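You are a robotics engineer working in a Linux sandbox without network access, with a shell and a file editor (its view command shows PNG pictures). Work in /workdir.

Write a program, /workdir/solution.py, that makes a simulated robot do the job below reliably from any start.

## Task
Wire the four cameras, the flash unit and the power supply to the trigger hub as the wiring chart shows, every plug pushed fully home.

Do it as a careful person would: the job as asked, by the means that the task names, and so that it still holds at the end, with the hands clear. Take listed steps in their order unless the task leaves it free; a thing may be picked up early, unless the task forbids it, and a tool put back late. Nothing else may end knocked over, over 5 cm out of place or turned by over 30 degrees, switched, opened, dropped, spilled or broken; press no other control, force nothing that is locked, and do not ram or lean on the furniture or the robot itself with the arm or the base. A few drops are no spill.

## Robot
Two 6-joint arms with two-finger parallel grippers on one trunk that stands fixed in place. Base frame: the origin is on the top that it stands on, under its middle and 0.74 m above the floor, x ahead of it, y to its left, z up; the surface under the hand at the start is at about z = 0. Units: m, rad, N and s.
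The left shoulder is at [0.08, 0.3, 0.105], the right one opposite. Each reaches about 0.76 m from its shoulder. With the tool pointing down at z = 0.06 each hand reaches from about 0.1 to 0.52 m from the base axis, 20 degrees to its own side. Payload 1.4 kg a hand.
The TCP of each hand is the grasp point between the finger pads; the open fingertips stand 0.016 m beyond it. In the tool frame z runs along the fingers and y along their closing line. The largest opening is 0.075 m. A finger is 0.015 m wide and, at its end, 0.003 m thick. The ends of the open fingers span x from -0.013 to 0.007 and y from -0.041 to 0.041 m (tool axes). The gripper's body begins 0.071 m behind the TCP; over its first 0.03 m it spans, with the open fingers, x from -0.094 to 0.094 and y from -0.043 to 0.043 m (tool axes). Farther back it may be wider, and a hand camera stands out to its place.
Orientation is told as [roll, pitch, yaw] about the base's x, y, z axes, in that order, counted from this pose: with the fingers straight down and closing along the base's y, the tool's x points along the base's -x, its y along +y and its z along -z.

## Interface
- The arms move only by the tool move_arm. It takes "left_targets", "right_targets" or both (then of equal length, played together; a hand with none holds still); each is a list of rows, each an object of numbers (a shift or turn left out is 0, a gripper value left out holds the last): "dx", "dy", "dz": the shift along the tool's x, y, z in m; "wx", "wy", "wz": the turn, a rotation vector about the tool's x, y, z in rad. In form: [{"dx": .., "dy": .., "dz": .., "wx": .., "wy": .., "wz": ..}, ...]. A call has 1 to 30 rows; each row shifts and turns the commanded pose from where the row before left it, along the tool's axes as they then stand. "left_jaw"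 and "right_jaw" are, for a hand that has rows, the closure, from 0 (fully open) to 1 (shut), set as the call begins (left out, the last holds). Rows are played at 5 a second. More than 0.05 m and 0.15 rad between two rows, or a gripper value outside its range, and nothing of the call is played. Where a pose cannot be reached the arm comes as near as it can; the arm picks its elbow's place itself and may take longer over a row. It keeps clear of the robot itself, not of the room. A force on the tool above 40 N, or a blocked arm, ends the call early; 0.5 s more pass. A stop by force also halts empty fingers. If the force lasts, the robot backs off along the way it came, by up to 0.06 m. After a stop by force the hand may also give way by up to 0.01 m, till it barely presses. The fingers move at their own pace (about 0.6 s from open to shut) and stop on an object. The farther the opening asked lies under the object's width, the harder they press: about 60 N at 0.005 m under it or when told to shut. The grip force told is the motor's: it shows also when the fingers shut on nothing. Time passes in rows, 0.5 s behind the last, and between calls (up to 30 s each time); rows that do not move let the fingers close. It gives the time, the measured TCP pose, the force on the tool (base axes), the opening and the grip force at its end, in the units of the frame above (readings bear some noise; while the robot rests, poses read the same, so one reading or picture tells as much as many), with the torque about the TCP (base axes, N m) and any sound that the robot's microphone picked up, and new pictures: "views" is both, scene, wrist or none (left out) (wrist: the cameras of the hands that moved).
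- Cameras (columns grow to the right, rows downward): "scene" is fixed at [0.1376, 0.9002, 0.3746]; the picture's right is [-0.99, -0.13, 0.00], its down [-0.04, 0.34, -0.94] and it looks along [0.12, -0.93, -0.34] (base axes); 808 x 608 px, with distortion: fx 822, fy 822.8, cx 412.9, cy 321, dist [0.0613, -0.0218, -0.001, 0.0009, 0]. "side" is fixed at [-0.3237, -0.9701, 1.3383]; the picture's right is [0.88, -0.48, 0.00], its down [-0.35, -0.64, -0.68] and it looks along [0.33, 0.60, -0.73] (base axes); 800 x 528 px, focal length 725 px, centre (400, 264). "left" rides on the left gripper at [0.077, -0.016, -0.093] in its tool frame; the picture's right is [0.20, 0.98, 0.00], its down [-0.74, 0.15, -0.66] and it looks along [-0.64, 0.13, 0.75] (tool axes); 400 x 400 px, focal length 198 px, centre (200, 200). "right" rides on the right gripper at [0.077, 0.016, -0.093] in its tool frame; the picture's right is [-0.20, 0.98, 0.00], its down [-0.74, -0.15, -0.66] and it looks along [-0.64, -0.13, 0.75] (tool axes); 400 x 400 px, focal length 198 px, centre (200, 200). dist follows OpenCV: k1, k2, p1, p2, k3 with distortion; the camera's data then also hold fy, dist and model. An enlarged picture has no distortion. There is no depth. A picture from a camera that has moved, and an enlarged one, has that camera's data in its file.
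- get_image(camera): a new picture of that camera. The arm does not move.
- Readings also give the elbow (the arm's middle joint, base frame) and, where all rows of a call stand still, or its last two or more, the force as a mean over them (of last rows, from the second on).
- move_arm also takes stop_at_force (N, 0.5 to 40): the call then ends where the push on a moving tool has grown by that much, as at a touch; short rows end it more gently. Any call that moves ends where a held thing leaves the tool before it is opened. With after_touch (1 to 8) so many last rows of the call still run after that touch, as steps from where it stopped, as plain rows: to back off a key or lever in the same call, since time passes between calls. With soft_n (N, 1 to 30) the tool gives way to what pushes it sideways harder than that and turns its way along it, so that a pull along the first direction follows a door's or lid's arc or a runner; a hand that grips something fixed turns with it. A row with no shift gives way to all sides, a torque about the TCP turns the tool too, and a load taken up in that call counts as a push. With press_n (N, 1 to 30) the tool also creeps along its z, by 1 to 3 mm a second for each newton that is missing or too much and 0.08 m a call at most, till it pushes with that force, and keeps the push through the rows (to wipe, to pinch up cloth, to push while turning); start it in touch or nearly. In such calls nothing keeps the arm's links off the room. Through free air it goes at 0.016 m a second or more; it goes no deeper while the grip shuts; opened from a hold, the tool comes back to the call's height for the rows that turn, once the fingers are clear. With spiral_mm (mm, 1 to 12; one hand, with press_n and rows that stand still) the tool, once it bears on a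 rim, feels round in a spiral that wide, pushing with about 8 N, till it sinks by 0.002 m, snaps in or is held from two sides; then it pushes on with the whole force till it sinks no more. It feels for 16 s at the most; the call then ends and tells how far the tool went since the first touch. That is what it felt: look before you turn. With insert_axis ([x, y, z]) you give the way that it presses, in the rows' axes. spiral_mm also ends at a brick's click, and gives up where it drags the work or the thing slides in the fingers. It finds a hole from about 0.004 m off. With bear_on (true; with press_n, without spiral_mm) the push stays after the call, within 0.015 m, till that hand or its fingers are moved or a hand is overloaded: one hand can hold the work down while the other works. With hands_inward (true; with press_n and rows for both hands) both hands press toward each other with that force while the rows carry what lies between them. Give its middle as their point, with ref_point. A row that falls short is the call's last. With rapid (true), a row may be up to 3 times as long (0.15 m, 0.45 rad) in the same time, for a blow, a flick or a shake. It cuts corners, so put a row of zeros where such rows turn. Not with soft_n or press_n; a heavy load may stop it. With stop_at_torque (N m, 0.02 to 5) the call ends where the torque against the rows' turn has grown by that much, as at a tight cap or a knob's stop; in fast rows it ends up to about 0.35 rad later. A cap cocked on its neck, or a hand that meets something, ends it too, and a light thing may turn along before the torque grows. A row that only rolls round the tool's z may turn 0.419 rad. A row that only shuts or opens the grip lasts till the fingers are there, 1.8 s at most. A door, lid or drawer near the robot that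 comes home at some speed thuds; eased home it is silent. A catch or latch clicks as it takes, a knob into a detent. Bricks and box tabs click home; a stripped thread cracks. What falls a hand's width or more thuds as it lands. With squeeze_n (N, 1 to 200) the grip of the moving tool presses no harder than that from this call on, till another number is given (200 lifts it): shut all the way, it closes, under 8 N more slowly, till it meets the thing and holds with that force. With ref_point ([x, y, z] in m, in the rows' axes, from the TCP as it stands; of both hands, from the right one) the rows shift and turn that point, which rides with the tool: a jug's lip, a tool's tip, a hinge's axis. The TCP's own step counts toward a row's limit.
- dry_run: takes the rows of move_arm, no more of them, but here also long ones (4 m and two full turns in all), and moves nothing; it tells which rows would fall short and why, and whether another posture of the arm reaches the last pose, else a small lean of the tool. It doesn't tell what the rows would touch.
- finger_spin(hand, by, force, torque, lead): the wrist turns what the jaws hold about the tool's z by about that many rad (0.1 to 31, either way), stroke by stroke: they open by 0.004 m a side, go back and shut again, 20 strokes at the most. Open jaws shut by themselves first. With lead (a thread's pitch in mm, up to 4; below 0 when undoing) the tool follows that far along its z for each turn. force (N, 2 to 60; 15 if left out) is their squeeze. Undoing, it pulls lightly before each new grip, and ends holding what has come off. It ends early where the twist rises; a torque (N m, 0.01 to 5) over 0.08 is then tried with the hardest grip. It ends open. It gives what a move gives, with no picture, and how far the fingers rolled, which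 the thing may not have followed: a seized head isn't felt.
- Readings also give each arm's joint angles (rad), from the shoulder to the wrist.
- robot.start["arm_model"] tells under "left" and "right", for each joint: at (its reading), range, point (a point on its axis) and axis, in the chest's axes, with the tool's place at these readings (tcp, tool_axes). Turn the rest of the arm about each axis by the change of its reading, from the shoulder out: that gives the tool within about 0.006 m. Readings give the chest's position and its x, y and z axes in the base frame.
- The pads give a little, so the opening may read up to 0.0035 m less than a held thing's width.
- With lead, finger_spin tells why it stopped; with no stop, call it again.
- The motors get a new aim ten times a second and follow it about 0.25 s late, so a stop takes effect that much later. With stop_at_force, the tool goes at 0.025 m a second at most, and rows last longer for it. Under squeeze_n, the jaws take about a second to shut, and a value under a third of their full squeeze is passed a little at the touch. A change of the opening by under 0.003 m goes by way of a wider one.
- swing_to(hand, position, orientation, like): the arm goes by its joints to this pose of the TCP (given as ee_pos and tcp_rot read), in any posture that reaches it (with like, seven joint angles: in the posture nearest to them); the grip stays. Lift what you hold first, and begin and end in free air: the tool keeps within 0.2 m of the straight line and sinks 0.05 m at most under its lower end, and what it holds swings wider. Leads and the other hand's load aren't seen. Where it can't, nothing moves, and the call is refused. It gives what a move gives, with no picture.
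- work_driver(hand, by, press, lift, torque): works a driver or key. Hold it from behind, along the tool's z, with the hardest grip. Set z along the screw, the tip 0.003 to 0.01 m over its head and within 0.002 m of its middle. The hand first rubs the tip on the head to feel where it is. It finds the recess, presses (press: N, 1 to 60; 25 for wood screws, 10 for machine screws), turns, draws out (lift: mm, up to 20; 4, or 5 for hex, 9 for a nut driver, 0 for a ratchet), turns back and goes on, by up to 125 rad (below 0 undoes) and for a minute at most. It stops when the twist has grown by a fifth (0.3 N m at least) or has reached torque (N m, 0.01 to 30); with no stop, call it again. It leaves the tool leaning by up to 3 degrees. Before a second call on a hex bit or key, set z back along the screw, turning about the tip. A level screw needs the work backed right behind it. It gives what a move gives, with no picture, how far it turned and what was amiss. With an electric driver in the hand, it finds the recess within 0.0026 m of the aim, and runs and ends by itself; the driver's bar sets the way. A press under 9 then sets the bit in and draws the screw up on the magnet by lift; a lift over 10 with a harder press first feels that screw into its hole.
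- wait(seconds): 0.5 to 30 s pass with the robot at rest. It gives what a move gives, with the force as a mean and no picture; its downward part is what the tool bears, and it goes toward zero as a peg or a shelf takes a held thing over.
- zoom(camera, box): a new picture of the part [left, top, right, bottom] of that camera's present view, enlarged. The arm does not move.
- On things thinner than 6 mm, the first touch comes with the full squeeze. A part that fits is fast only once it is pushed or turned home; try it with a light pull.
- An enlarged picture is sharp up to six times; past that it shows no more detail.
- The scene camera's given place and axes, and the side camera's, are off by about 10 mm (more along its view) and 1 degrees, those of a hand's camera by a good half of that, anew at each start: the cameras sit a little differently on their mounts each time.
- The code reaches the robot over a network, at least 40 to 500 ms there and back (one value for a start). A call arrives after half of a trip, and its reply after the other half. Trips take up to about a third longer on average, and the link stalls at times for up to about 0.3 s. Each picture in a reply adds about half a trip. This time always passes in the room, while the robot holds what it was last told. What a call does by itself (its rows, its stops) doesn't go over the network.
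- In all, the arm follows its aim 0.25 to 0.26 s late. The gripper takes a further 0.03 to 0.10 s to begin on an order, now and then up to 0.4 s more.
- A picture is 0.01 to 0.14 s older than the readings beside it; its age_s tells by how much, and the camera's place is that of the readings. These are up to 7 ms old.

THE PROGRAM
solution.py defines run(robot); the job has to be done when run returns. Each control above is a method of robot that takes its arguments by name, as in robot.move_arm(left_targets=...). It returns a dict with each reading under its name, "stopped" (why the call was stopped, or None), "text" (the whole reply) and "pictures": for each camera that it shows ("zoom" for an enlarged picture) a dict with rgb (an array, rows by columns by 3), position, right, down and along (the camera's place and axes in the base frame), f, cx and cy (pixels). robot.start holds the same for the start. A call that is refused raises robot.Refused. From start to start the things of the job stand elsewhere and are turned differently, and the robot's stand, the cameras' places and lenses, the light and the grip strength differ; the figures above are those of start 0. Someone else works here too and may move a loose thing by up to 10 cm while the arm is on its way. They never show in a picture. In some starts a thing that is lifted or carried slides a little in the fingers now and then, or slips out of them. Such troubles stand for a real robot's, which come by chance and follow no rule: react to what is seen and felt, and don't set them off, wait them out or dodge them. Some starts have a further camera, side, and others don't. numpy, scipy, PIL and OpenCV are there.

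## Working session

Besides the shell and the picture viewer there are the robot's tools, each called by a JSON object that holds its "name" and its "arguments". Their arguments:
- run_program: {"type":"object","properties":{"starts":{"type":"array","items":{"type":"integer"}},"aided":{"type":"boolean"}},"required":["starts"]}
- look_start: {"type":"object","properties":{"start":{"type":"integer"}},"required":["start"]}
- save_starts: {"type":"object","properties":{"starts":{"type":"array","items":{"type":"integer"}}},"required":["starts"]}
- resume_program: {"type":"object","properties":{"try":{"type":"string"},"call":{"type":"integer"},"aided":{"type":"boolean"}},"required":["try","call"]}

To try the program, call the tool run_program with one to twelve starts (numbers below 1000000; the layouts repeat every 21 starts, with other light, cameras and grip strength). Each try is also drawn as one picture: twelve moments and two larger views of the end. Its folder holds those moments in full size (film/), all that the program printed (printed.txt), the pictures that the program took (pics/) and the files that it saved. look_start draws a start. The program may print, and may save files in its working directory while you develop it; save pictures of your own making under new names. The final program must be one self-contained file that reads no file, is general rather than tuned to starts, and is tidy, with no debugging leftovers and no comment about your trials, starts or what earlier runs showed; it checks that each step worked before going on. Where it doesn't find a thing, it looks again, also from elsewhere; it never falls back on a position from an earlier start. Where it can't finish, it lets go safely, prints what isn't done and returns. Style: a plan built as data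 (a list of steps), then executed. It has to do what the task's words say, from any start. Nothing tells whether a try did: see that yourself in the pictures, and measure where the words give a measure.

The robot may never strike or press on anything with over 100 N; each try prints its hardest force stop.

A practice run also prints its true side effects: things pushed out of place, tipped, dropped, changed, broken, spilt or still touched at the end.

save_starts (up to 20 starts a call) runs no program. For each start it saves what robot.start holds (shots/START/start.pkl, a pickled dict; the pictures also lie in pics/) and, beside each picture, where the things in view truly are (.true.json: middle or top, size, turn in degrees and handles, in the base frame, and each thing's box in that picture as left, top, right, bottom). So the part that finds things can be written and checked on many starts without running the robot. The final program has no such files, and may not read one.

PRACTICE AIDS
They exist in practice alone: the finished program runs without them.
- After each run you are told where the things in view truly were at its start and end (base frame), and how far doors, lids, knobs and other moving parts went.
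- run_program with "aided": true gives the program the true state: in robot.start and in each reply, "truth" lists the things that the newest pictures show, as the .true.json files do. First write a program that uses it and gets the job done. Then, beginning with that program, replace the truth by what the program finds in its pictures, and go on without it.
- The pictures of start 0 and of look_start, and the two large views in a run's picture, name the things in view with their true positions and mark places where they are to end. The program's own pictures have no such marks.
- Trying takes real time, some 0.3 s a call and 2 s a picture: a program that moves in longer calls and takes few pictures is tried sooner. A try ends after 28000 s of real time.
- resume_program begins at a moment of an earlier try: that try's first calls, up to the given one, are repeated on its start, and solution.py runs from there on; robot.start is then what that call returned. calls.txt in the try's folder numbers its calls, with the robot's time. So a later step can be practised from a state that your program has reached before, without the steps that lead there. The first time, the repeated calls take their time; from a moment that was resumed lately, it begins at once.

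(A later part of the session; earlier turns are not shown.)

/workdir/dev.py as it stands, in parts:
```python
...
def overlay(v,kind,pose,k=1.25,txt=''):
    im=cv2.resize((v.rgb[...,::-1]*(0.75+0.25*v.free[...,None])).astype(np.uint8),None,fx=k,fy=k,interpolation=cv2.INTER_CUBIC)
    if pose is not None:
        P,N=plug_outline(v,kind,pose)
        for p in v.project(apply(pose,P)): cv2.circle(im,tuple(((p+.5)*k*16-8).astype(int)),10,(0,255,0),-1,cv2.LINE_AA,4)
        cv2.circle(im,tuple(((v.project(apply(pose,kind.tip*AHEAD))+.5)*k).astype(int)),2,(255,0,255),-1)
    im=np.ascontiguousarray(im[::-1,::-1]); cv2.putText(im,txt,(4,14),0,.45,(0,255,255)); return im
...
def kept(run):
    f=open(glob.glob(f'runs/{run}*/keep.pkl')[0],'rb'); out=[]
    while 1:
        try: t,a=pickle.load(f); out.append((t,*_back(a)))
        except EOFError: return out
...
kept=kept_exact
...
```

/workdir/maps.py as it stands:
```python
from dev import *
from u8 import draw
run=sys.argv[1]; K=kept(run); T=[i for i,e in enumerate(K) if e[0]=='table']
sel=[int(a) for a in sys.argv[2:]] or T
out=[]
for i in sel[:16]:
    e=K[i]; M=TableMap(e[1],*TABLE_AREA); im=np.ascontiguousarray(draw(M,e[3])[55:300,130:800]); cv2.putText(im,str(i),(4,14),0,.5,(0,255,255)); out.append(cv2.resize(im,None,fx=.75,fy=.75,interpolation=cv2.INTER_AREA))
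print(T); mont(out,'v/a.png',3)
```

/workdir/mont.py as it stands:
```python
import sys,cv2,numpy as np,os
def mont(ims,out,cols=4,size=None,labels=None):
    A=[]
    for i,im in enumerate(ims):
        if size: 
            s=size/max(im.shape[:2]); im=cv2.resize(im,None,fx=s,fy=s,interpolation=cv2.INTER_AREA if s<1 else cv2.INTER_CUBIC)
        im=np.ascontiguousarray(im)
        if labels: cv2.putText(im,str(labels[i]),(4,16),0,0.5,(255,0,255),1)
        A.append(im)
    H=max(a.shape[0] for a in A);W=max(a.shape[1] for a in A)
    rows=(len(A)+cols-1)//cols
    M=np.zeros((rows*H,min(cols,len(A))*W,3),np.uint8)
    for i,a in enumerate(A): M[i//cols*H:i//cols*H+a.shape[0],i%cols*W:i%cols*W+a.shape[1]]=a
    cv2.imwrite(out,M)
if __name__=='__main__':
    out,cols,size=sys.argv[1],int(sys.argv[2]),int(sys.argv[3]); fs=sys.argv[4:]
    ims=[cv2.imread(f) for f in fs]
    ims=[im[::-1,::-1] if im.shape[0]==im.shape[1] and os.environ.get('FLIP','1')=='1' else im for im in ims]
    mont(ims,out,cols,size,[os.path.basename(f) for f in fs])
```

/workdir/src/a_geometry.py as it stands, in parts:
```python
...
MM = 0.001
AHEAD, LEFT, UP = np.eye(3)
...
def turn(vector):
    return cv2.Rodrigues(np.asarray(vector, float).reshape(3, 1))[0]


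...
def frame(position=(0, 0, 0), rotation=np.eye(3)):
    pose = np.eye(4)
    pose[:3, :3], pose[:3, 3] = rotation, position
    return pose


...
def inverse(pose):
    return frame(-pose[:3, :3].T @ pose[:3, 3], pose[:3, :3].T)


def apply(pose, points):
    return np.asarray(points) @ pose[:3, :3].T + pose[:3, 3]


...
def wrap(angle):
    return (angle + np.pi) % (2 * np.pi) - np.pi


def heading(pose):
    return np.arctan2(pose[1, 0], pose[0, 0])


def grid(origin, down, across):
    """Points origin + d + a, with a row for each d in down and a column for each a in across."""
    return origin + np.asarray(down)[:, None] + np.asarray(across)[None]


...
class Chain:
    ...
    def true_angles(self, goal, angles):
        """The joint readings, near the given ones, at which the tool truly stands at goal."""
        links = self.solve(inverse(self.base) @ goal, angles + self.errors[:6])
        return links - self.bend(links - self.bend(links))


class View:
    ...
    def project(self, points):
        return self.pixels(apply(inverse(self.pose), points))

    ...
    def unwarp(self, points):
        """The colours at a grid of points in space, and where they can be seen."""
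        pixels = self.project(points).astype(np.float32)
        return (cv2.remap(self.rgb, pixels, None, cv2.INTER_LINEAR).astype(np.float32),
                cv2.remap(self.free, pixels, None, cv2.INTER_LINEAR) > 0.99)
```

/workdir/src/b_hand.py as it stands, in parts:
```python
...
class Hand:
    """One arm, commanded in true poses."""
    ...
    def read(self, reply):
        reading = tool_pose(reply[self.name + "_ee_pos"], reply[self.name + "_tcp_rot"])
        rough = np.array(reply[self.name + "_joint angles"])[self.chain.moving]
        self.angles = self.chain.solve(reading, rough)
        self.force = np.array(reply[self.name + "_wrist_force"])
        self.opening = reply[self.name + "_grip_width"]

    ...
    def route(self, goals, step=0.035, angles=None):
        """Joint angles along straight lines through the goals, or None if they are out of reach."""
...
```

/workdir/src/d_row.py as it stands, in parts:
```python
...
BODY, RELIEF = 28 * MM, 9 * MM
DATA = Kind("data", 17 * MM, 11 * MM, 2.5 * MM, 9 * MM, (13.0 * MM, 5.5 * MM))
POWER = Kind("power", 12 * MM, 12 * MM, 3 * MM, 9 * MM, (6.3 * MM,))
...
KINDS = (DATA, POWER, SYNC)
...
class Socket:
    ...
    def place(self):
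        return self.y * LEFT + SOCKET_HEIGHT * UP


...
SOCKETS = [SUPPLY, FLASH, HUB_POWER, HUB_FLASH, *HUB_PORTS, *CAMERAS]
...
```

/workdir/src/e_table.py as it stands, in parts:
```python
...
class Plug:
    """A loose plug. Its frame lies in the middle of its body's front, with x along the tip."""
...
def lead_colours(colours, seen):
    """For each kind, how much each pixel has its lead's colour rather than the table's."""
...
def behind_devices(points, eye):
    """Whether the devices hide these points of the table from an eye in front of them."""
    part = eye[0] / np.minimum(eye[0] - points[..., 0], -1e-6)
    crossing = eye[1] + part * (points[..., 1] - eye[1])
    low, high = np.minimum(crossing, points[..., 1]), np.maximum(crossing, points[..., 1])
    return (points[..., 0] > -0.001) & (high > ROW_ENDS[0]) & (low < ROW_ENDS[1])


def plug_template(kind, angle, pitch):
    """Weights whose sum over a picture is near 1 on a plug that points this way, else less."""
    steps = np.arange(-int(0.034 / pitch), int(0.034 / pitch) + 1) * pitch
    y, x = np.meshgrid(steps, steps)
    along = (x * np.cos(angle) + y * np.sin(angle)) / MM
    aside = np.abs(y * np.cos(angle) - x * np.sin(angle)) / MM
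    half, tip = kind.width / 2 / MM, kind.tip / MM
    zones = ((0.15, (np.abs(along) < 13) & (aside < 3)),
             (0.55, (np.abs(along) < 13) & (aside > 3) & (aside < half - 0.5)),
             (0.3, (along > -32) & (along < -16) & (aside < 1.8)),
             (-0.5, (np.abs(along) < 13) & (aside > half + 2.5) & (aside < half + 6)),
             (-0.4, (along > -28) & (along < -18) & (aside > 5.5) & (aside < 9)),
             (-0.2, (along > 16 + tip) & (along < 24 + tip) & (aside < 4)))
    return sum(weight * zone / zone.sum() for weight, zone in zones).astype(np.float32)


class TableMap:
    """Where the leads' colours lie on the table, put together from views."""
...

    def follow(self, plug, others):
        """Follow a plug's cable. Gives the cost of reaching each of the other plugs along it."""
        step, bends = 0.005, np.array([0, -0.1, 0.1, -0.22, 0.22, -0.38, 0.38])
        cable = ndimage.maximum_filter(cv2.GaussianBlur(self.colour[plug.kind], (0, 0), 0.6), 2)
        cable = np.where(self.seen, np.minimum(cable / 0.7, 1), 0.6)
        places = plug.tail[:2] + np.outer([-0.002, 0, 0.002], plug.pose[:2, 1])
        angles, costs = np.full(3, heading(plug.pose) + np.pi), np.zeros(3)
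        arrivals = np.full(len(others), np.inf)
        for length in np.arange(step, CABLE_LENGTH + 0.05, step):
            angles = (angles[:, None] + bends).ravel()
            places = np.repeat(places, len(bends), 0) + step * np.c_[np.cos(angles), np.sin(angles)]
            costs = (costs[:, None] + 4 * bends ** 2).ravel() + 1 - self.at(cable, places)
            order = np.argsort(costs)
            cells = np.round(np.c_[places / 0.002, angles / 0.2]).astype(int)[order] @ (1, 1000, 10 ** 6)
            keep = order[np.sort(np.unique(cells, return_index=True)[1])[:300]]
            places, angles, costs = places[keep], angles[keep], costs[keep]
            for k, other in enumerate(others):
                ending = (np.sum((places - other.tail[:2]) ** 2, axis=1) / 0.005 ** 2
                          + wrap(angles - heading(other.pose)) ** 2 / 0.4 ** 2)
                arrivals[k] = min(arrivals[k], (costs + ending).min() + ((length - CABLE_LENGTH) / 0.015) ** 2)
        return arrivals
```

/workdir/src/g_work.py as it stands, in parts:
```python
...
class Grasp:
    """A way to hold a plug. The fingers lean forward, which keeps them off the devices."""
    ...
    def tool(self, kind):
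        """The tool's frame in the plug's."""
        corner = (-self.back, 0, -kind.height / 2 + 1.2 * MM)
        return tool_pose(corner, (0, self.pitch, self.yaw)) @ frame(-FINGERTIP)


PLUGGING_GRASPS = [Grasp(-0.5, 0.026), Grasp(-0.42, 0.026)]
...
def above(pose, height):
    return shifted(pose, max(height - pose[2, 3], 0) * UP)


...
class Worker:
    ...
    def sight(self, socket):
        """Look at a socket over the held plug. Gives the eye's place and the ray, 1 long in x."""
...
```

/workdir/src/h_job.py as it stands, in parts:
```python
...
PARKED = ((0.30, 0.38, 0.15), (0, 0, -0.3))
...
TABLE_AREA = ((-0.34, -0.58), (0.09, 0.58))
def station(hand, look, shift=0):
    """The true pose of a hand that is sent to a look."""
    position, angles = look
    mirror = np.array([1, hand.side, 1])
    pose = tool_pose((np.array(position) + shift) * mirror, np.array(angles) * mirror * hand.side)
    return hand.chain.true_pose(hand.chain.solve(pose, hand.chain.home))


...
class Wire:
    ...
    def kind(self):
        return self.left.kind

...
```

View /workdir/v/a.png

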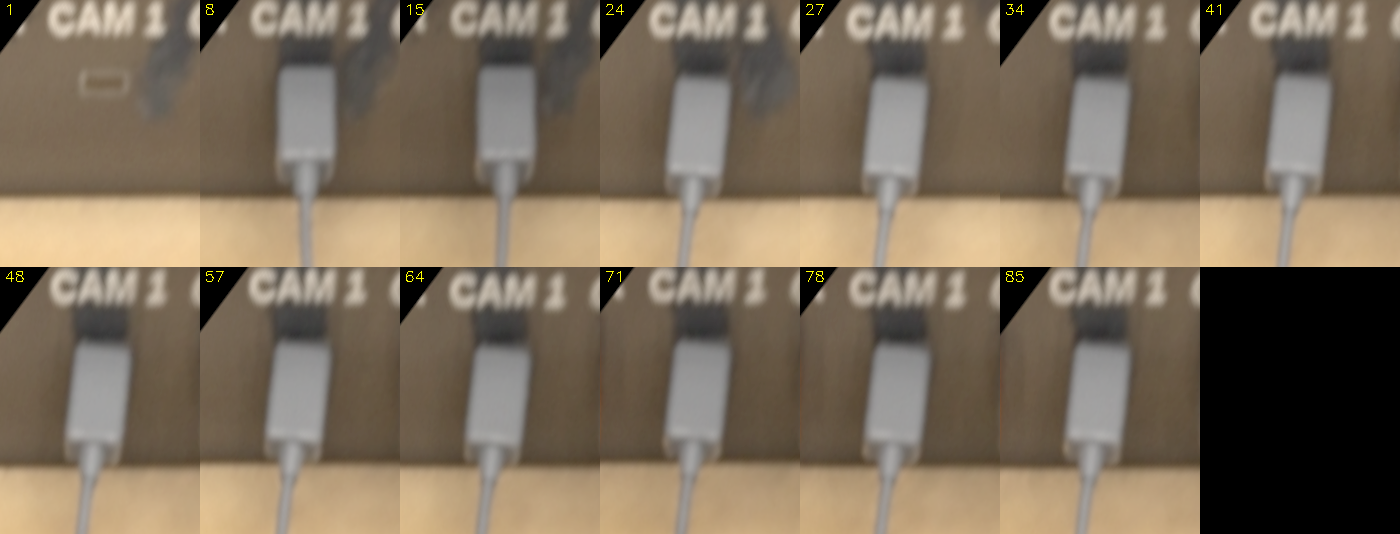

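```bash
cd /workdir && cat > u20.py <<'E'
from dev import *
out=[]
for run in sys.argv[2:]:
    K=kept(run)
    for i,e in enumerate(K):
        if e[0] in sys.argv[1].split(','): out.append(overlay(e[1],e[2],e[3],0.9,f'{run[-3:]} {i}'))
print(len(out)); mont(out[:20],'v/a.png',4)
E
rm -f v/a.png; python u20.py lost 028_start0 028_start1; mv v/a.png v/b.png; python maps.py 028_start0
```

```text
11
[1, 8, 15, 22, 29, 36, 45, 49, 51, 53, 55, 57, 60]
```

View /workdir/v/b.png

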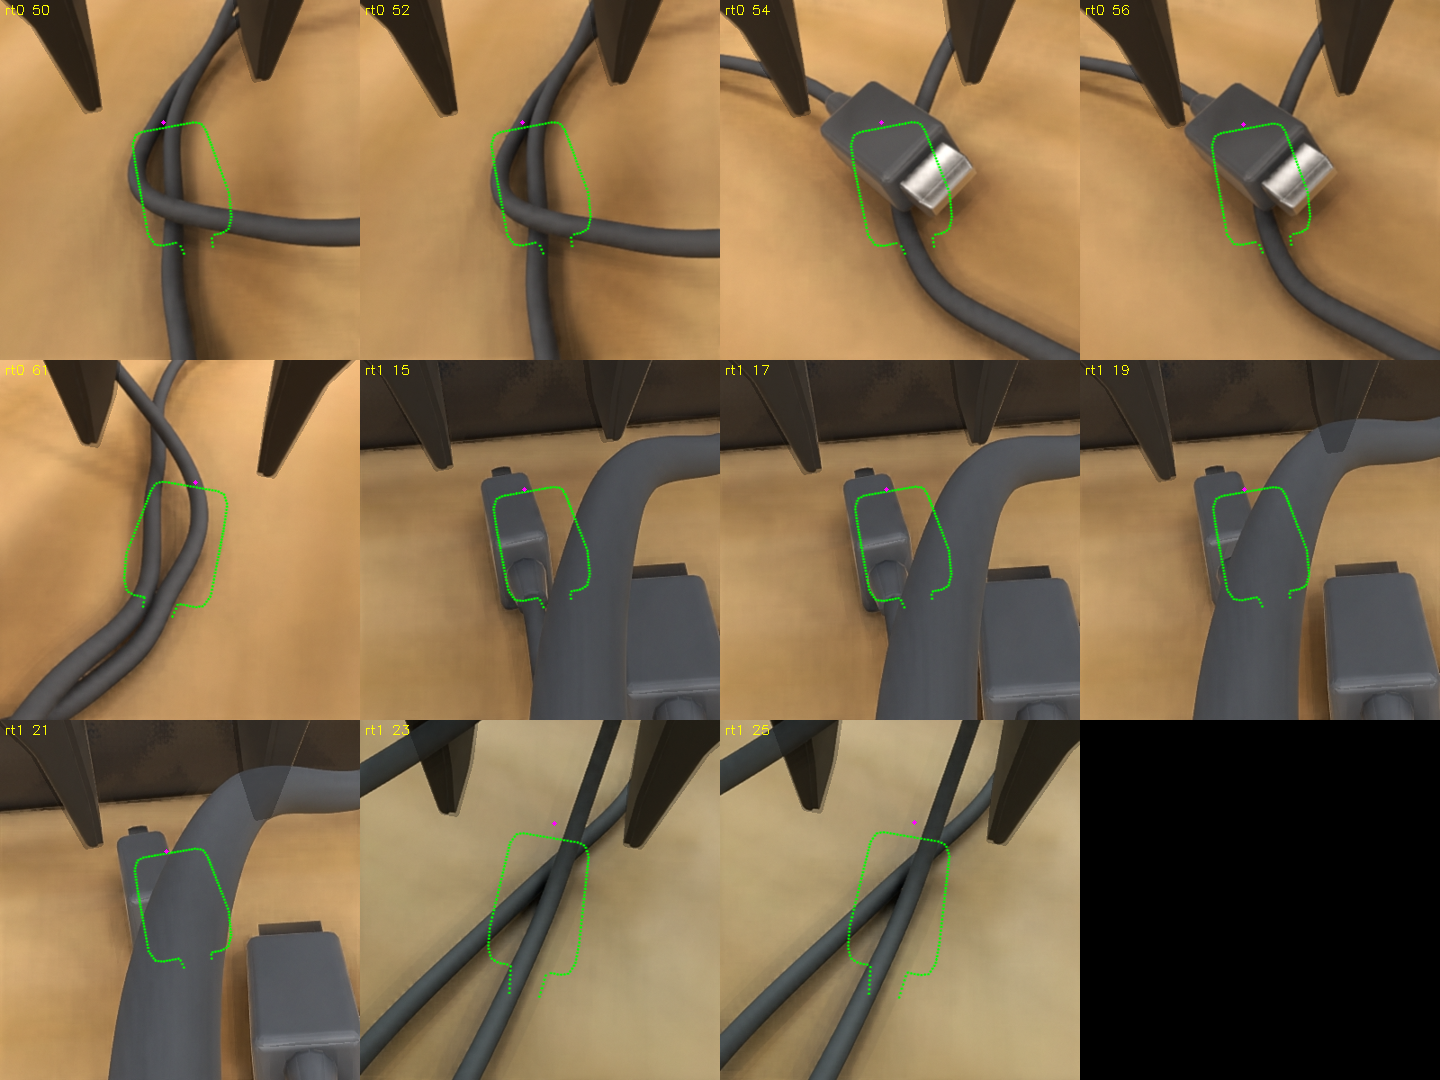

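View /workdir/v/a.png

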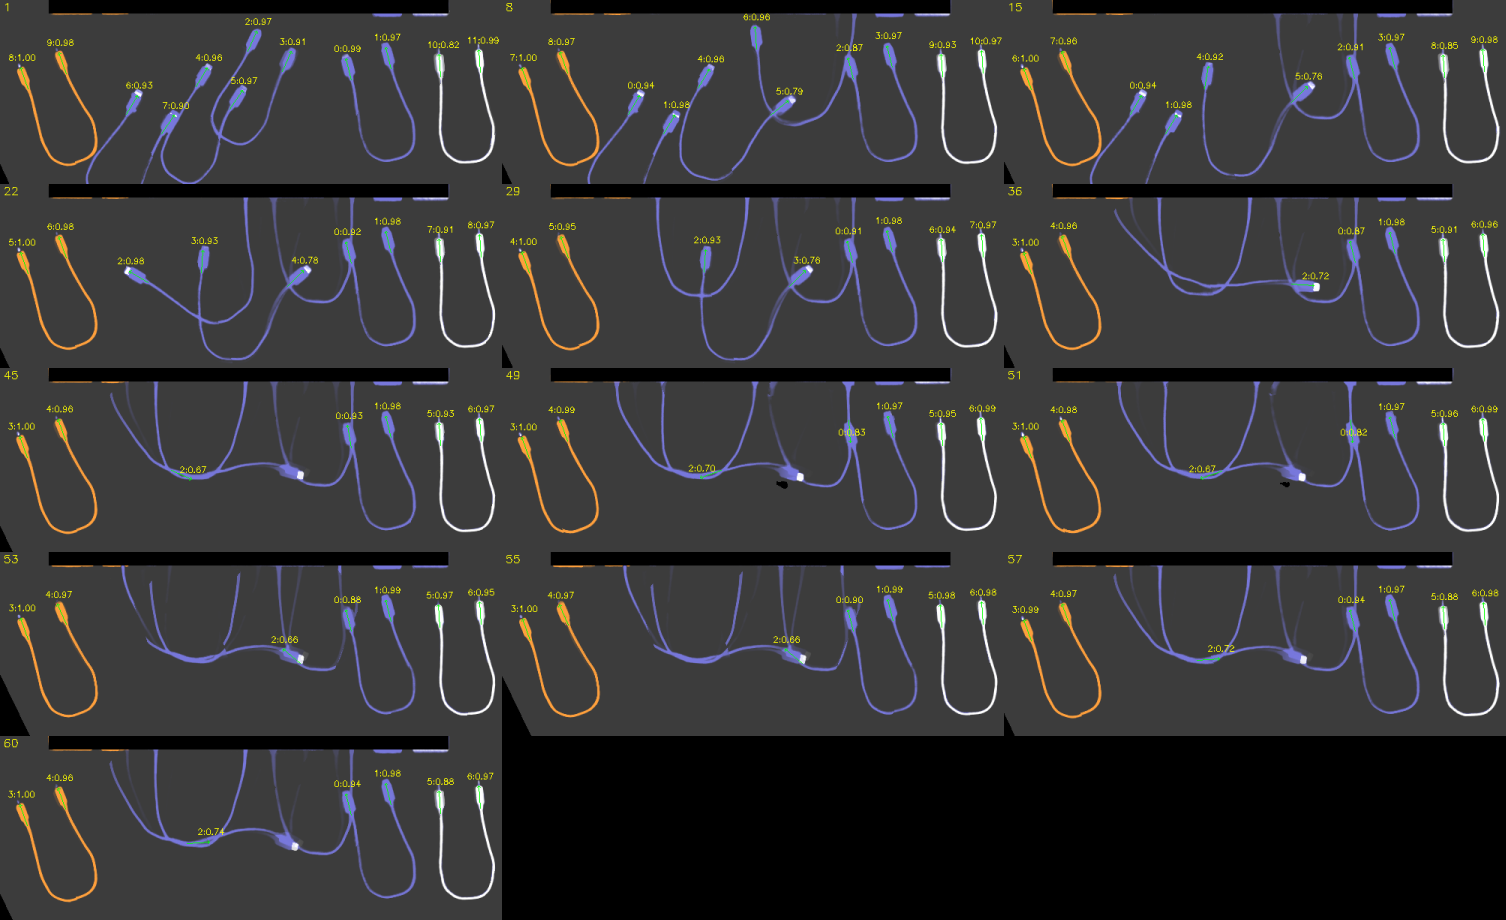

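```bash
cd /workdir && cat > u21.py <<'E'
from dev import *
from scipy.optimize import minimize
def masks(views,kind):
    out=[]
    for v in views:
        c=lead_colours(v.rgb.astype(np.float32),v.free>0.5)[kind]
        out.append(c)
    return out
def curve(a,b,p,n=60):
    # bezier with 6 control points
    A=np.array([-0.037,a,0.05]);B=np.array([-0.037,b,0.05]); m=(a+b)/2;h=(a-b)/2
    C=np.array([A,A+[-p[0],0,0],[-p[1],m+h*p[2]+p[5],p[3]+p[4]],[-p[1],m-h*p[2]+p[5],p[3]-p[4]],B+[-p[0],0,0],B])
    t=np.linspace(0,1,n)[:,None]; from scipy.special import comb
    return sum(comb(5,i)*t**i*(1-t)**(5-i)*C[i] for i in range(6))
def fit(views,kind,a,b):
    M=masks(views,kind); D=[ndimage.distance_transform_edt(m<0.6) for m in M]
    def cost(p,s):
        P=curve(a,b,p); c=0
        for v,d in zip(views,D):
            px=v.project(P); ok=(px>2).all(1)&(px<397).all(1)&(apply(inverse(v.pose),P)[:,2]>0.03)
            ok&=ndimage.map_coordinates(v.free,px.T[::-1],order=0,mode='nearest')>0.5
            r=np.linalg.norm(P-v.eye,axis=1); e=ndimage.map_coordinates(d,px.T[::-1],order=1,mode='nearest')
            c+=np.sum(np.where(ok&(r<0.35),e**2/(e**2+s**2),0.3*(r<0.35)))
        return c
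    best=None
    for x in (0.15,0.19,0.22):
      for z in(0.0,0.03):
        p=np.array([0.05,x,0.8,z,0,0]); sc=np.array([.02,.02,.3,.02,.01,.01])
        for s in(8,3):
            r=minimize(lambda q:cost(p+q*sc,s),np.zeros(6),method='Nelder-Mead',options=dict(initial_simplex=np.r_[np.zeros((1,6)),np.eye(6)*.7],maxfev=400)); p=p+r.x*sc
        if best is None or r.fun<best[0]: best=(r.fun,p)
    P=curve(a,b,best[1],61); L=np.linalg.norm(np.diff(P,axis=0),axis=1).sum()
    print(kind.name,a,b,round(best[0]),best[1]*[1000,1000,1,1000,1000,1000],'L',round(L*1000)); print((P[::6]*1000).T.round().astype(int))
K=kept('028_start2')
fit(K[15][1],DATA,0.228,0.06); fit(K[48][1],DATA,-0.06,-0.165); fit(K[78][1],POWER,0.3,0.1)
K=kept('028_start1'); fit(K[53][1],POWER,0.3,0.1)
K=kept('028_start0'); fit(K[29][1],DATA,0.165,0.02); fit(K[29][1],DATA,-0.06,-0.165)
E
python u21.py
```

```text
data 0.228 0.06 1 [-2360.17   254.01     6.66   692.44    62.51   246.67] L 2927
[[-37 721 889 784 631 565 631 784 889 721 -37]
 [228 277 354 393 372 298 201 112  60  51  60]
 [ 50 106 224 344 427 452 413 322 205  98  50]]
data -0.06 -0.165 0 [-2298.17  1042.85    16.02   -86.41   159.66   139.4 ] L 2991
[[ -37  636  662  412  156   53  156  412  662  636  -37]
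 [ -60    1   91  123   78  -25 -142 -225 -244 -204 -165]
 [  50   49   40   18  -10  -35  -47  -38   -9   29   50]]
power 0.3 0.1 25 [ 39.61 198.86   0.66 -14.12 -18.11 -10.07] L 343
[[ -37  -63  -95 -124 -144 -151 -144 -124  -95  -63  -37]
 [ 300  295  281  257  227  194  162  134  114  103  100]
 [  50   44   31   19   11   10   15   25   36   46   50]]
power 0.3 0.1 29 [ 76.95 175.3    0.26 -33.08 -12.63 -11.39] L 347
[[ -37  -73 -104 -128 -143 -147 -143 -128 -104  -73  -37]
 [ 300  293  274  249  221  193  165  141  120  106  100]
 [  50   42   27   11    1   -2    4   16   31   44   50]]
data 0.165 0.02 1 [-2289.98  1045.17    13.01  -208.03   330.2     15.63] L 3053
[[ -37  634  658  408  152   49  152  408  658  634  -37]
 [ 165  221  294  302  228  102  -25 -103 -101  -34   20]
 [  50   50   35   -6  -61 -111 -137 -122  -67    8   50]]
data -0.06 -0.165 4 [  454.3   1850.3    -30.61 -7740.67  5601.64 -1175.8 ] L 11073
[[  -37  -333  -690 -1013 -1234 -1312 -1234 -1013  -690  -333   -37]
 [  -60  -264  -622  -888  -962  -847  -618  -374  -205  -152  -165]
 [   50  -218 -1084 -2398 -3792 -4819 -5083 -4374 -2805  -944    50]]
```

```bash
cd /workdir && cat > u22.py <<'E'
from dev import *
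class R: pass
r=R(); r.start=pickle.load(open('shots/0/start.pkl','rb'))
H=[Hand(r,n) for n in('left','right')]
for h in H: h.chain.world=inverse(frame((0.435,0.04,0)))
print(H[0].chain.limits.T)
def ok(h,tool):
    st=station(h,PARKED); q=h.chain.true_angles(st,h.chain.home)
    return h.route([above(tool,0.11),tool],0.06,q) is not None
g=PLUGGING_GRASPS[0]
for gg in (g,Grasp(-0.42,0.026),Grasp(-0.6,0.026)):
  print(gg.pitch,[(s.y,''.join(h.name[0] for h in H if ok(h,frame(s.place)@gg.tool(s.kind)))) for s in sorted(SOCKETS,key=lambda s:-s.y)])
ys=np.arange(0.44,-0.5,-0.04)
for hd in(0,30,-30,60,-60,90,-90,130,-130,180):
    print('heading',hd,' '*4,' '.join(f'{y*100:3.0f}' for y in ys) if hd==0 else '')
    for x in(-0.05,-0.11,-0.17,-0.23):
        row=[]
        for y in ys:
            p=frame((x,y,0.0055),turn(np.radians(hd)*UP))@frame(BODY/2*AHEAD)
            row.append(''.join(h.name[0] for h in H if ok(h,p@g.tool(DATA))).rjust(3,' ') if 1 else '')
        print(f'      {x:6.2f}  ',' '.join(row))
E
time python u22.py
```

```text
[[-2.58 -1.54  0.03 -1.54  0.03 -2.06]
 [ 3.02  2.06  3.05  1.54  3.11  2.06]]
-0.5 [(0.3, 'l'), (0.228, 'l'), (0.165, 'l'), (0.1, 'l'), (0.06, 'l'), (0.019999999999999997, 'lr'), (-0.020000000000000004, 'lr'), (-0.06, 'lr'), (-0.1, 'lr'), (-0.165, 'r'), (-0.228, 'r'), (-0.3, 'r')]
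-0.42 [(0.3, 'l'), (0.228, 'l'), (0.165, 'l'), (0.1, 'l'), (0.06, 'l'), (0.019999999999999997, 'lr'), (-0.020000000000000004, 'lr'), (-0.06, 'lr'), (-0.1, 'lr'), (-0.165, 'r'), (-0.228, 'r'), (-0.3, 'r')]
-0.6 [(0.3, 'l'), (0.228, 'l'), (0.165, 'l'), (0.1, 'l'), (0.06, 'lr'), (0.019999999999999997, 'lr'), (-0.020000000000000004, 'lr'), (-0.06, 'lr'), (-0.1, 'lr'), (-0.165, 'r'), (-0.228, 'r'), (-0.3, 'r')]
heading 0       44  40  36  32  28  24  20  16  12   8   4   0  -4  -8 -12 -16 -20 -24 -28 -32 -36 -40 -44 -48
       -0.05     l   l   l   l   l   l   l   l   l   l  lr  lr  lr  lr  lr   r   r   r   r   r   r   r   r   r
       -0.11     l   l   l   l   l   l   l   l   l  lr  lr  lr  lr  lr  lr  lr   r   r   r   r   r   r   r   r
       -0.17     l   l   l   l   l   l   l   l   l  lr  lr  lr  lr  lr  lr  lr   r   r   r   r   r   r   r   r
       -0.23     l   l   l   l   l   l   l   l  lr  lr  lr  lr  lr  lr  lr  lr   r   r   r   r   r   r   r   r
heading 30      
       -0.05     l   l   l   l   l   l   l   l   l  lr  lr  lr  lr   r   r   r   r   r   r   r   r   r   r   r
       -0.11     l   l   l   l   l   l   l   l  lr  lr  lr  lr  lr  lr   r   r   r   r   r   r   r   r   r   r
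       -0.17     l   l   l   l   l   l   l  lr  lr  lr  lr  lr  lr  lr   r   r   r   r   r   r   r   r   r   r
       -0.23     l   l   l   l   l   l   l  lr  lr  lr  lr  lr  lr  lr   r   r   r   r   r   r   r   r   r   r
heading -30      
       -0.05     l   l   l   l   l   l   l   l   l   l   l  lr  lr  lr  lr  lr   r   r   r   r   r   r   r   r
       -0.11     l   l   l   l   l   l   l   l   l   l   l  lr  lr  lr  lr  lr  lr   r   r   r   r   r   r   r
       -0.17     l   l   l   l   l   l   l   l   l   l   l  lr  lr  lr  lr  lr  lr  lr   r   r   r   r   r   r
       -0.23     l   l   l   l   l   l   l   l   l   l   l  lr  lr  lr  lr  lr  lr  lr   r   r   r   r   r   r
heading 60      
       -0.05     l   l   l   l   l   l   l   l  lr  lr   r   r   r   r   r   r   r   r   r   r   r   r   r   r
       -0.11     l   l   l   l   l   l   l  lr  lr  lr  lr   r   r   r   r   r   r   r   r   r   r   r   r   r
       -0.17     l   l   l   l   l   l   l  lr  lr  lr   r   r   r   r   r   r   r   r   r   r   r   r   r   r
       -0.23     l   l   l   l   l   l  lr  lr   r   r   r   r   r   r   r   r   r   r   r   r   r   r   r    
heading -60      
       -0.05     l   l   l   l   l   l   l   l   l   l   l   l   l   l   l  lr  lr   r   r   r   r   r   r   r
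       -0.11     l   l   l   l   l   l   l   l   l   l   l   l   l   l  lr  lr  lr  lr   r   r   r   r   r   r
       -0.17     l   l   l   l   l   l   l   l   l   l   l   l   l   l   l  lr  lr  lr   r   r   r   r   r   r
       -0.23             l   l   l   l   l   l   l   l   l   l   l   l   l   l   l  lr  lr   r   r   r   r   r
heading 90      
       -0.05     l   l   l   l   l   l   l           r   r   r   r   r   r   r   r   r   r   r   r   r        
       -0.11     l   l   l   l   l   l   l       r   r   r   r   r   r   r   r   r   r   r   r   r   r        
       -0.17     l   l   l   l   l   l       r   r   r   r   r   r   r   r   r   r   r   r   r   r            
       -0.23     l   l   l   l   l       r   r   r   r   r   r   r   r   r   r   r   r   r   r                
heading -90      
       -0.05                 l   l   l   l   l   l   l   l   l   l   l   l   l           r   r   r   r   r   r
       -0.11                 l   l   l   l   l   l   l   l   l   l   l   l   l   l       r   r   r   r   r   r
       -0.17                     l   l   l   l   l   l   l   l   l   l   l   l   l   l       r   r   r   r   r
       -0.23                         l   l   l   l   l   l   l   l   l   l   l   l   l   l       r   r   r   r
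heading 130      
       -0.05                                                                                                  
       -0.11     l   l                                   r   r   r   r   r   r   r                            
       -0.17     l   l                               r   r   r   r   r   r   r   r                            
       -0.23     l   l   l                       r   r   r   r   r   r   r   r   r   r                        
heading -130      
       -0.05                                                                                                  
       -0.11                                     l   l   l   l   l   l   l                                   r
       -0.17                                     l   l   l   l   l   l   l   l   l                           r
       -0.23                                 l   l   l   l   l   l   l   l   l   l   l                   r   r
heading 180      
       -0.05                                                                                                  
       -0.11                                                                                                  
       -0.17                                                                                                  
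       -0.23                                                                                                  
real	1m3.379s
user	1m3.221s
sys	0m0.175s
```

```bash
cd /workdir && cat > u23.py <<'E'
from dev import *
def layers(views,kind,M):
    W=[];C=[]
    for view in views:
        colours,seen=view.unwarp(M.points); seen&=~behind_devices(M.points,view.eye); sight=view.eye-M.points
        W.append(seen*(view.focal/200*0.2*sight[...,2]**2/np.sum(sight**2,-1)**1.5)); C.append(lead_colours(colours,seen)[kind])
    return np.array(W),np.array(C)
out=[]
for run,i in(('028_start0',36),('028_start0',45),('028_start0',53),('028_start0',60),('028_start1',14),('028_start1',31),('028_start1',82),('028_start2',48)):
    e=kept(run)[i]; M=TableMap(e[1],*TABLE_AREA); W,C=layers(e[1],DATA,M)
    o=np.argsort(-W,axis=0); c=np.take_along_axis(C,o,0); w=np.take_along_axis(W,o,0)
    good=W>0.3*W.max(0)
    D=np.array([ndimage.maximum_filter(x,3) for x in C])
    mn=np.minimum(np.where(good,D,1).min(0),M.colour[DATA])
    im=np.dstack([M.colour[DATA],M.colour[DATA]*0.3+mn*0.7,mn])*255
    out.append(cv2.resize(np.ascontiguousarray(im[::-1,::-1][65:270,230:640]).astype(np.uint8),None,fx=1.6,fy=1.6))
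mont(out,'v/a.png',2)
E
rm -f v/a.png; python u23.py
```

```text
(no output)
```

View /workdir/v/a.png

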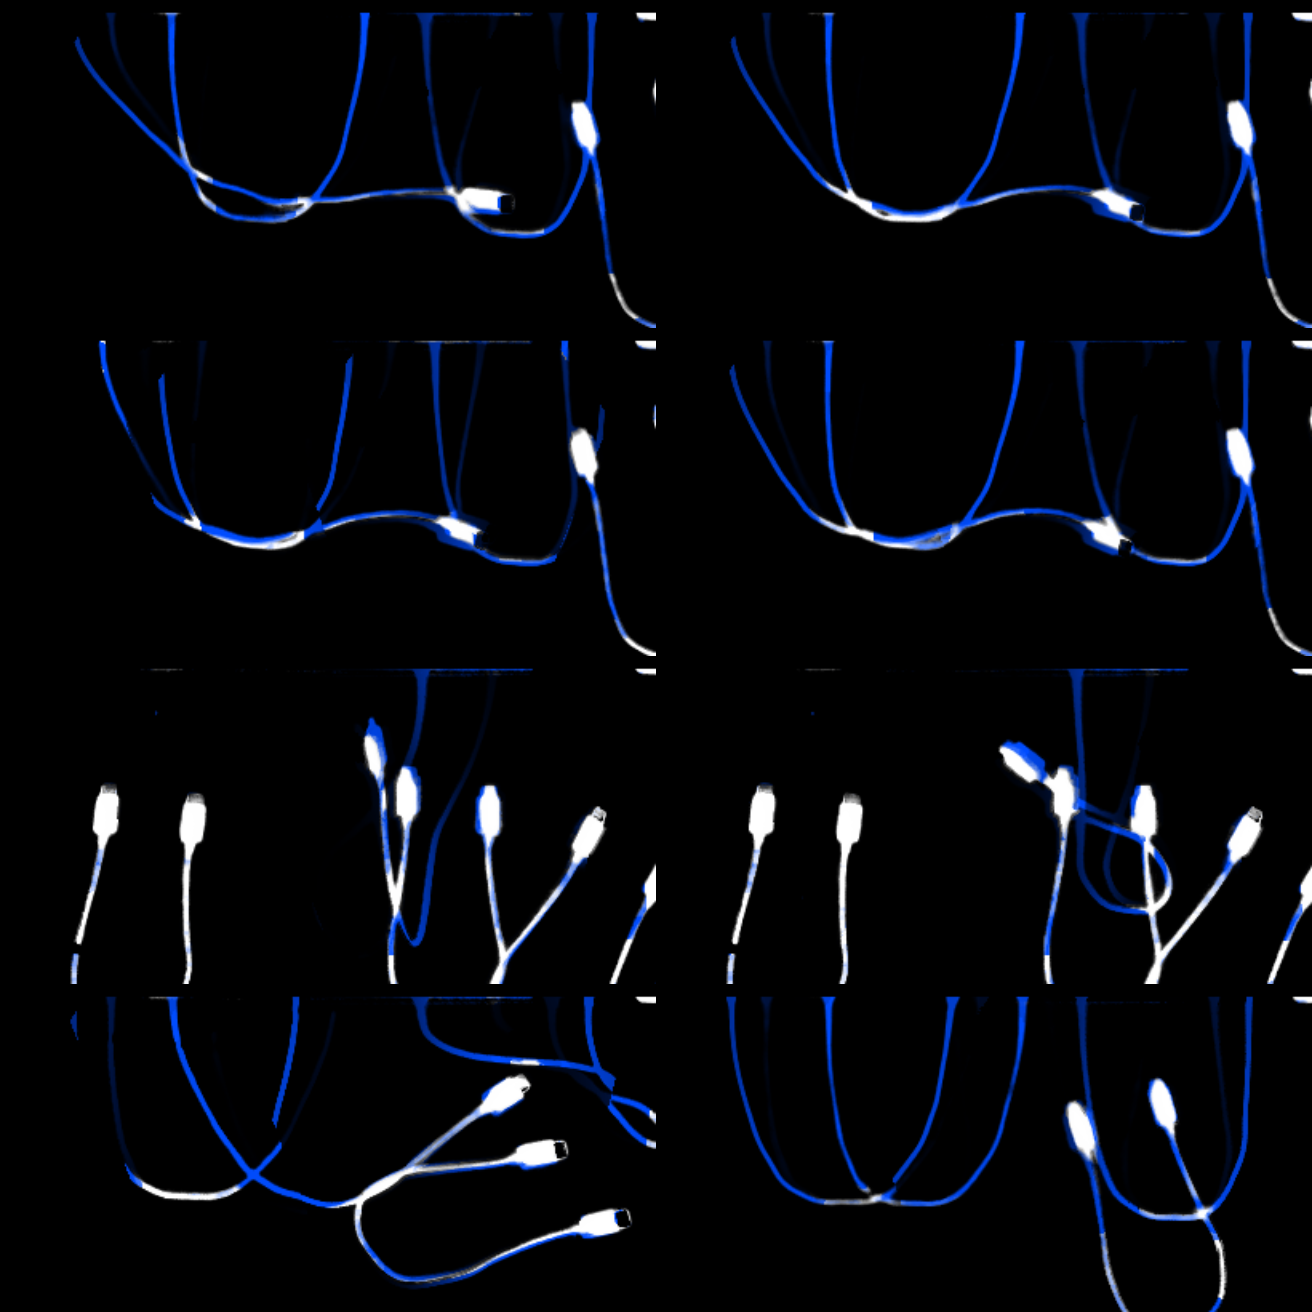

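```bash
cd /workdir && python - <<'E'
import re
s=open('src/e_table.py').read()
a=s.index('def plug_template'); b=s.index('    def follow(')
new='''def plug_zones(kind, angle, pitch):
    """Averaging weights for a plug that points this way: its body, its cable and what is round it."""
    steps = np.arange(-int(0.034 / pitch), int(0.034 / pitch) + 1) * pitch
    y, x = np.meshgrid(steps, steps)
    along = (x * np.cos(angle) + y * np.sin(angle)) / MM
    aside = np.abs(y * np.cos(angle) - x * np.sin(angle)) / MM
    half, tip = kind.width / 2 / MM, kind.tip / MM
    core, flanks, cable, sides, neck, ahead = (zone / zone.sum() for zone in (
        (np.abs(along) < 13) & (aside < 3),
        (np.abs(along) < 13) & (aside > 3) & (aside < half - 0.5),
        (along > -32) & (along < -16) & (aside < 1.8),
        (np.abs(along) < 13) & (aside > half + 2.5) & (aside < half + 6),
        (along > -28) & (along < -18) & (aside > 5.5) & (aside < 9),
        (along > 16 + tip) & (along < 24 + tip) & (aside < 4)))
    return np.array([0.2 * core + 0.8 * flanks, cable, 0.45 * sides + 0.35 * neck + 0.2 * ahead], np.float32)


class TableMap:
    """Where the leads' colours lie on the table, put together from views.

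    colour comes from the best view of each place. lying is that part of it on which the
    other views agree, so that it leaves out what hangs in the air.
    """

    def __init__(self, views, low, high, pitch=1.25 * MM, height=0.005):
        self.low, self.pitch = np.array(low), pitch
        xs, ys = (np.arange(a, b, pitch) for a, b in zip(low, high))
        self.points = grid(height * UP, np.outer(xs, AHEAD), np.outer(ys, LEFT))
        weights, shares = [], []
        for view in views:
            colours, seen = view.unwarp(self.points)
            seen &= ~behind_devices(self.points, view.eye)
            sight = view.eye - self.points
            weights.append(seen * view.focal / 1000 * sight[..., 2] ** 2 / np.sum(sight ** 2, -1) ** 1.5)
            shares.append(lead_colours(colours, seen))
        weights = np.array(weights)
        total, good = np.sum(weights ** 6, axis=0) + 1e-9, weights > 0.3 * weights.max(axis=0)
        self.seen, self.colour, self.lying = total > 1e-5, {}, {}
        for kind in KINDS:
            layers = np.array([share[kind] for share in shares])
            self.colour[kind] = (self.seen * np.sum(weights ** 6 * layers, axis=0) / total).astype(np.float32)
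            agreed = np.where(good, ndimage.maximum_filter(layers, (1, 3, 3)), 1).min(axis=0)
            self.lying[kind] = np.minimum(self.colour[kind], agreed).astype(np.float32)

    def at(self, image, points):
        cells = (points[..., :2] - self.low) / self.pitch
        return ndimage.map_coordinates(image, np.moveaxis(cells, -1, 0), order=1)

    def plugs(self, kind, least=0.4, doubted=()):
        """Everything that looks like a plug of this kind, the best first."""
        angles = np.linspace(-np.pi, np.pi, 72, endpoint=False)
        zones = np.array([plug_zones(kind, angle, self.pitch) for angle in angles])
        size = zones.shape[-1]
        filled = ndimage.uniform_filter(self.colour[kind], round(0.006 / self.pitch)) > 0.75

        def means(image, zone):
            windows = sliding_window_view(np.pad(image, size // 2), (size, size))[filled]
            return windows.reshape(-1, size ** 2) @ zones[:, zone].reshape(-1, size ** 2).T

        body = means(0.6 * self.colour[kind] + 0.4 * self.lying[kind], 0)
        around = means(0.3 * self.colour[kind] + 0.7 * self.lying[kind], 2)
        scores = body * (0.7 + 0.3 * means(self.colour[kind], 1) - around)
        points, found = self.points[filled], []
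        for plug in doubted:
            scores[np.ix_(np.linalg.norm(points - plug.middle, axis=1) < 0.02,
                          np.abs(wrap(angles - heading(plug.pose))) < 0.5)] *= 0.7
        best = scores.max(axis=1)
        while best.max(initial=0) > least:
            i = best.argmax()
            middle = frame([*points[i, :2], kind.height / 2], turn(angles[scores[i].argmax()] * UP))
            found.append(Plug(kind, middle @ frame(BODY / 2 * AHEAD), float(best[i])))
            local = np.abs(apply(inverse(middle), points))
            best[(local[:, 0] < 0.026) & (local[:, 1] < 0.011)] = 0
        return found

'''
open('src/e_table.py','w').write(s[:a]+new+s[b:])
E
cat > u24.py <<'E'
from dev import *
for run in sys.argv[1:]:
    K=kept(run); print(run)
    for i,e in enumerate(K):
        if e[0]!='table': continue
        M=TableMap(e[1],*TABLE_AREA); s=f'{i:3d} '
        for k in KINDS:
            n=sum(p.kind is k for p in e[3]); P=M.plugs(k,0.25)
            old=[p for p in e[3] if p.kind is k]
            diff=[(int(p.middle[0]*1000),int(p.middle[1]*1000),round(np.degrees(heading(p.pose)))) for p in P[:n] if min(np.linalg.norm(p.middle-o.middle)+0.03*abs(wrap(heading(p.pose)-heading(o.pose))) for o in old)>0.008]
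            s+=f"{k.name[0]} {P[n-1].score if 0<n<=len(P) else 0:.2f}/{P[n].score if len(P)>n else 0:.2f} {diff or ''}  "
        print(s)
E
python u24.py 028_start0 028_start1 028_start2 026_start4 026_start7 026_start8 026_start12 026_start13 026_start16 026_start18
```

```text
028_start0
  1 d 0.88/0.38   p 0.99/0.36   s 0.79/0.31   
  8 d 0.83/0.30   p 0.98/0.36   s 0.86/0.27   
 15 d 0.84/0.33   p 0.97/0.37   s 0.80/0.28   
 22 d 0.85/0.40   p 0.98/0.32   s 0.83/0.00   
 29 d 0.84/0.32   p 0.97/0.35   s 0.90/0.00   
 36 d 0.74/0.43   p 0.98/0.32   s 0.84/0.27   
 45 d 0.67/0.44 [(-150, -67, -115)]  p 0.98/0.33   s 0.84/0.00   
 49 d 0.60/0.57 [(-90, -163, 15), (-151, -65, -155)]  p 0.99/0.33   s 0.87/0.27   
 51 d 0.58/0.55 [(-90, -163, 15), (-151, -65, -155)]  p 0.99/0.35   s 0.91/0.00   
 53 d 0.68/0.47 [(-150, -68, -115)]  p 0.97/0.40   s 0.94/0.27   
 55 d 0.68/0.45 [(-150, -68, -115)]  p 0.97/0.32   s 0.97/0.26   
 57 d 0.66/0.44 [(-150, -67, -115)]  p 0.98/0.34   s 0.85/0.00   
 60 d 0.65/0.48 [(-150, -60, -115)]  p 0.98/0.34   s 0.77/0.00   
028_start1
  1 d 0.71/0.57   p 0.97/0.43   s 0.99/0.00   
  4 d 0.91/0.46   p 0.99/0.37   s 0.96/0.25   
  7 d 0.74/0.53   p 0.99/0.38   s 0.99/0.31   
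 14 d 0.70/0.58   p 0.99/0.45   s 0.99/0.25   
 16 d 0.67/0.57   p 1.00/0.37   s 0.95/0.27   
 18 d 0.82/0.61   p 0.99/0.38   s 0.99/0.29   
 20 d 0.81/0.64   p 1.00/0.42   s 0.99/0.30   
 22 d 0.62/0.53 [(-170, -18, 0)]  p 1.00/0.35   s 0.99/0.33   
 24 d 0.68/0.54 [(-168, -18, 0)]  p 1.00/0.36   s 0.99/0.33   
 26 d 0.66/0.55   p 0.98/0.38   s 0.98/0.00   
 31 d 0.77/0.50   p 0.99/0.44   s 0.96/0.00   
 39 d 0.85/0.47   p 0.99/0.38   s 0.98/0.26   
 46 d 0.88/0.47   p 0.99/0.39   s 0.96/0.30   
 53 d 0.69/0.46   p 0.00/0.37   s 0.98/0.29   
 64 d 0.88/0.46   p 0.00/0.55   s 0.98/0.26   
 68 d 0.87/0.45   p 0.00/0.42   s 0.99/0.00   
 75 d 0.90/0.48   p 0.00/0.45   s 0.94/0.00   
 82 d 0.96/0.44   p 0.00/0.42   s 0.95/0.00   
 89 d 0.88/0.44   p 0.00/0.43   s 0.96/0.00   
 96 d 0.96/0.41   p 0.00/0.47   s 0.88/0.00   
 99 d 0.96/0.45   p 0.00/0.43   s 0.98/0.00   
102 d 0.98/0.47   p 0.00/0.42   s 0.99/0.28   
109 d 0.00/0.35   p 0.00/0.44   s 0.95/0.00   
116 d 0.00/0.35   p 0.00/0.46   s 0.98/0.27   
123 d 0.00/0.35   p 0.00/0.45   s 0.99/0.00   
028_start2
  1 d 0.77/0.30   p 0.95/0.33   s 0.96/0.29   
  8 d 0.77/0.30   p 0.84/0.35   s 0.97/0.28   
 15 d 0.78/0.31   p 0.83/0.36   s 0.98/0.00   
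 24 d 0.76/0.34   p 0.92/0.32   s 0.98/0.30   
 27 d 0.83/0.38   p 0.92/0.36   s 0.97/0.29   
 34 d 0.80/0.31   p 0.89/0.33   s 0.98/0.00   
 41 d 0.76/0.38   p 0.97/0.36   s 0.97/0.00   
 48 d 0.81/0.35   p 0.98/0.31   s 0.97/0.34   
 57 d 0.96/0.29   p 0.92/0.35   s 0.97/0.30   
 64 d 0.00/0.32   p 0.70/0.35   s 0.98/0.00   
 71 d 0.00/0.31   p 0.90/0.41   s 0.97/0.00   
 78 d 0.00/0.31   p 0.00/0.50   s 0.98/0.00   
 85 d 0.00/0.35   p 0.00/0.48   s 0.97/0.00   
026_start4
  1 d 0.77/0.37   p 0.98/0.32   s 0.81/0.00   
026_start7
  1 d 0.75/0.54   p 0.99/0.32   s 0.79/0.00   
026_start8
  1 d 0.78/0.35   p 0.78/0.33   s 0.93/0.29   
026_start12
  1 d 0.65/0.53 [(-72, -35, 10)]  p 0.84/0.30   s 0.72/0.00   
026_start13
  1 d 0.86/0.00   p 0.94/0.44   s 0.84/0.00   
026_start16
  1 d 0.92/0.25   p 0.98/0.33   s 0.90/0.00   
026_start18
  1 d 0.87/0.49   p 1.00/0.32   s 0.96/0.00   
```

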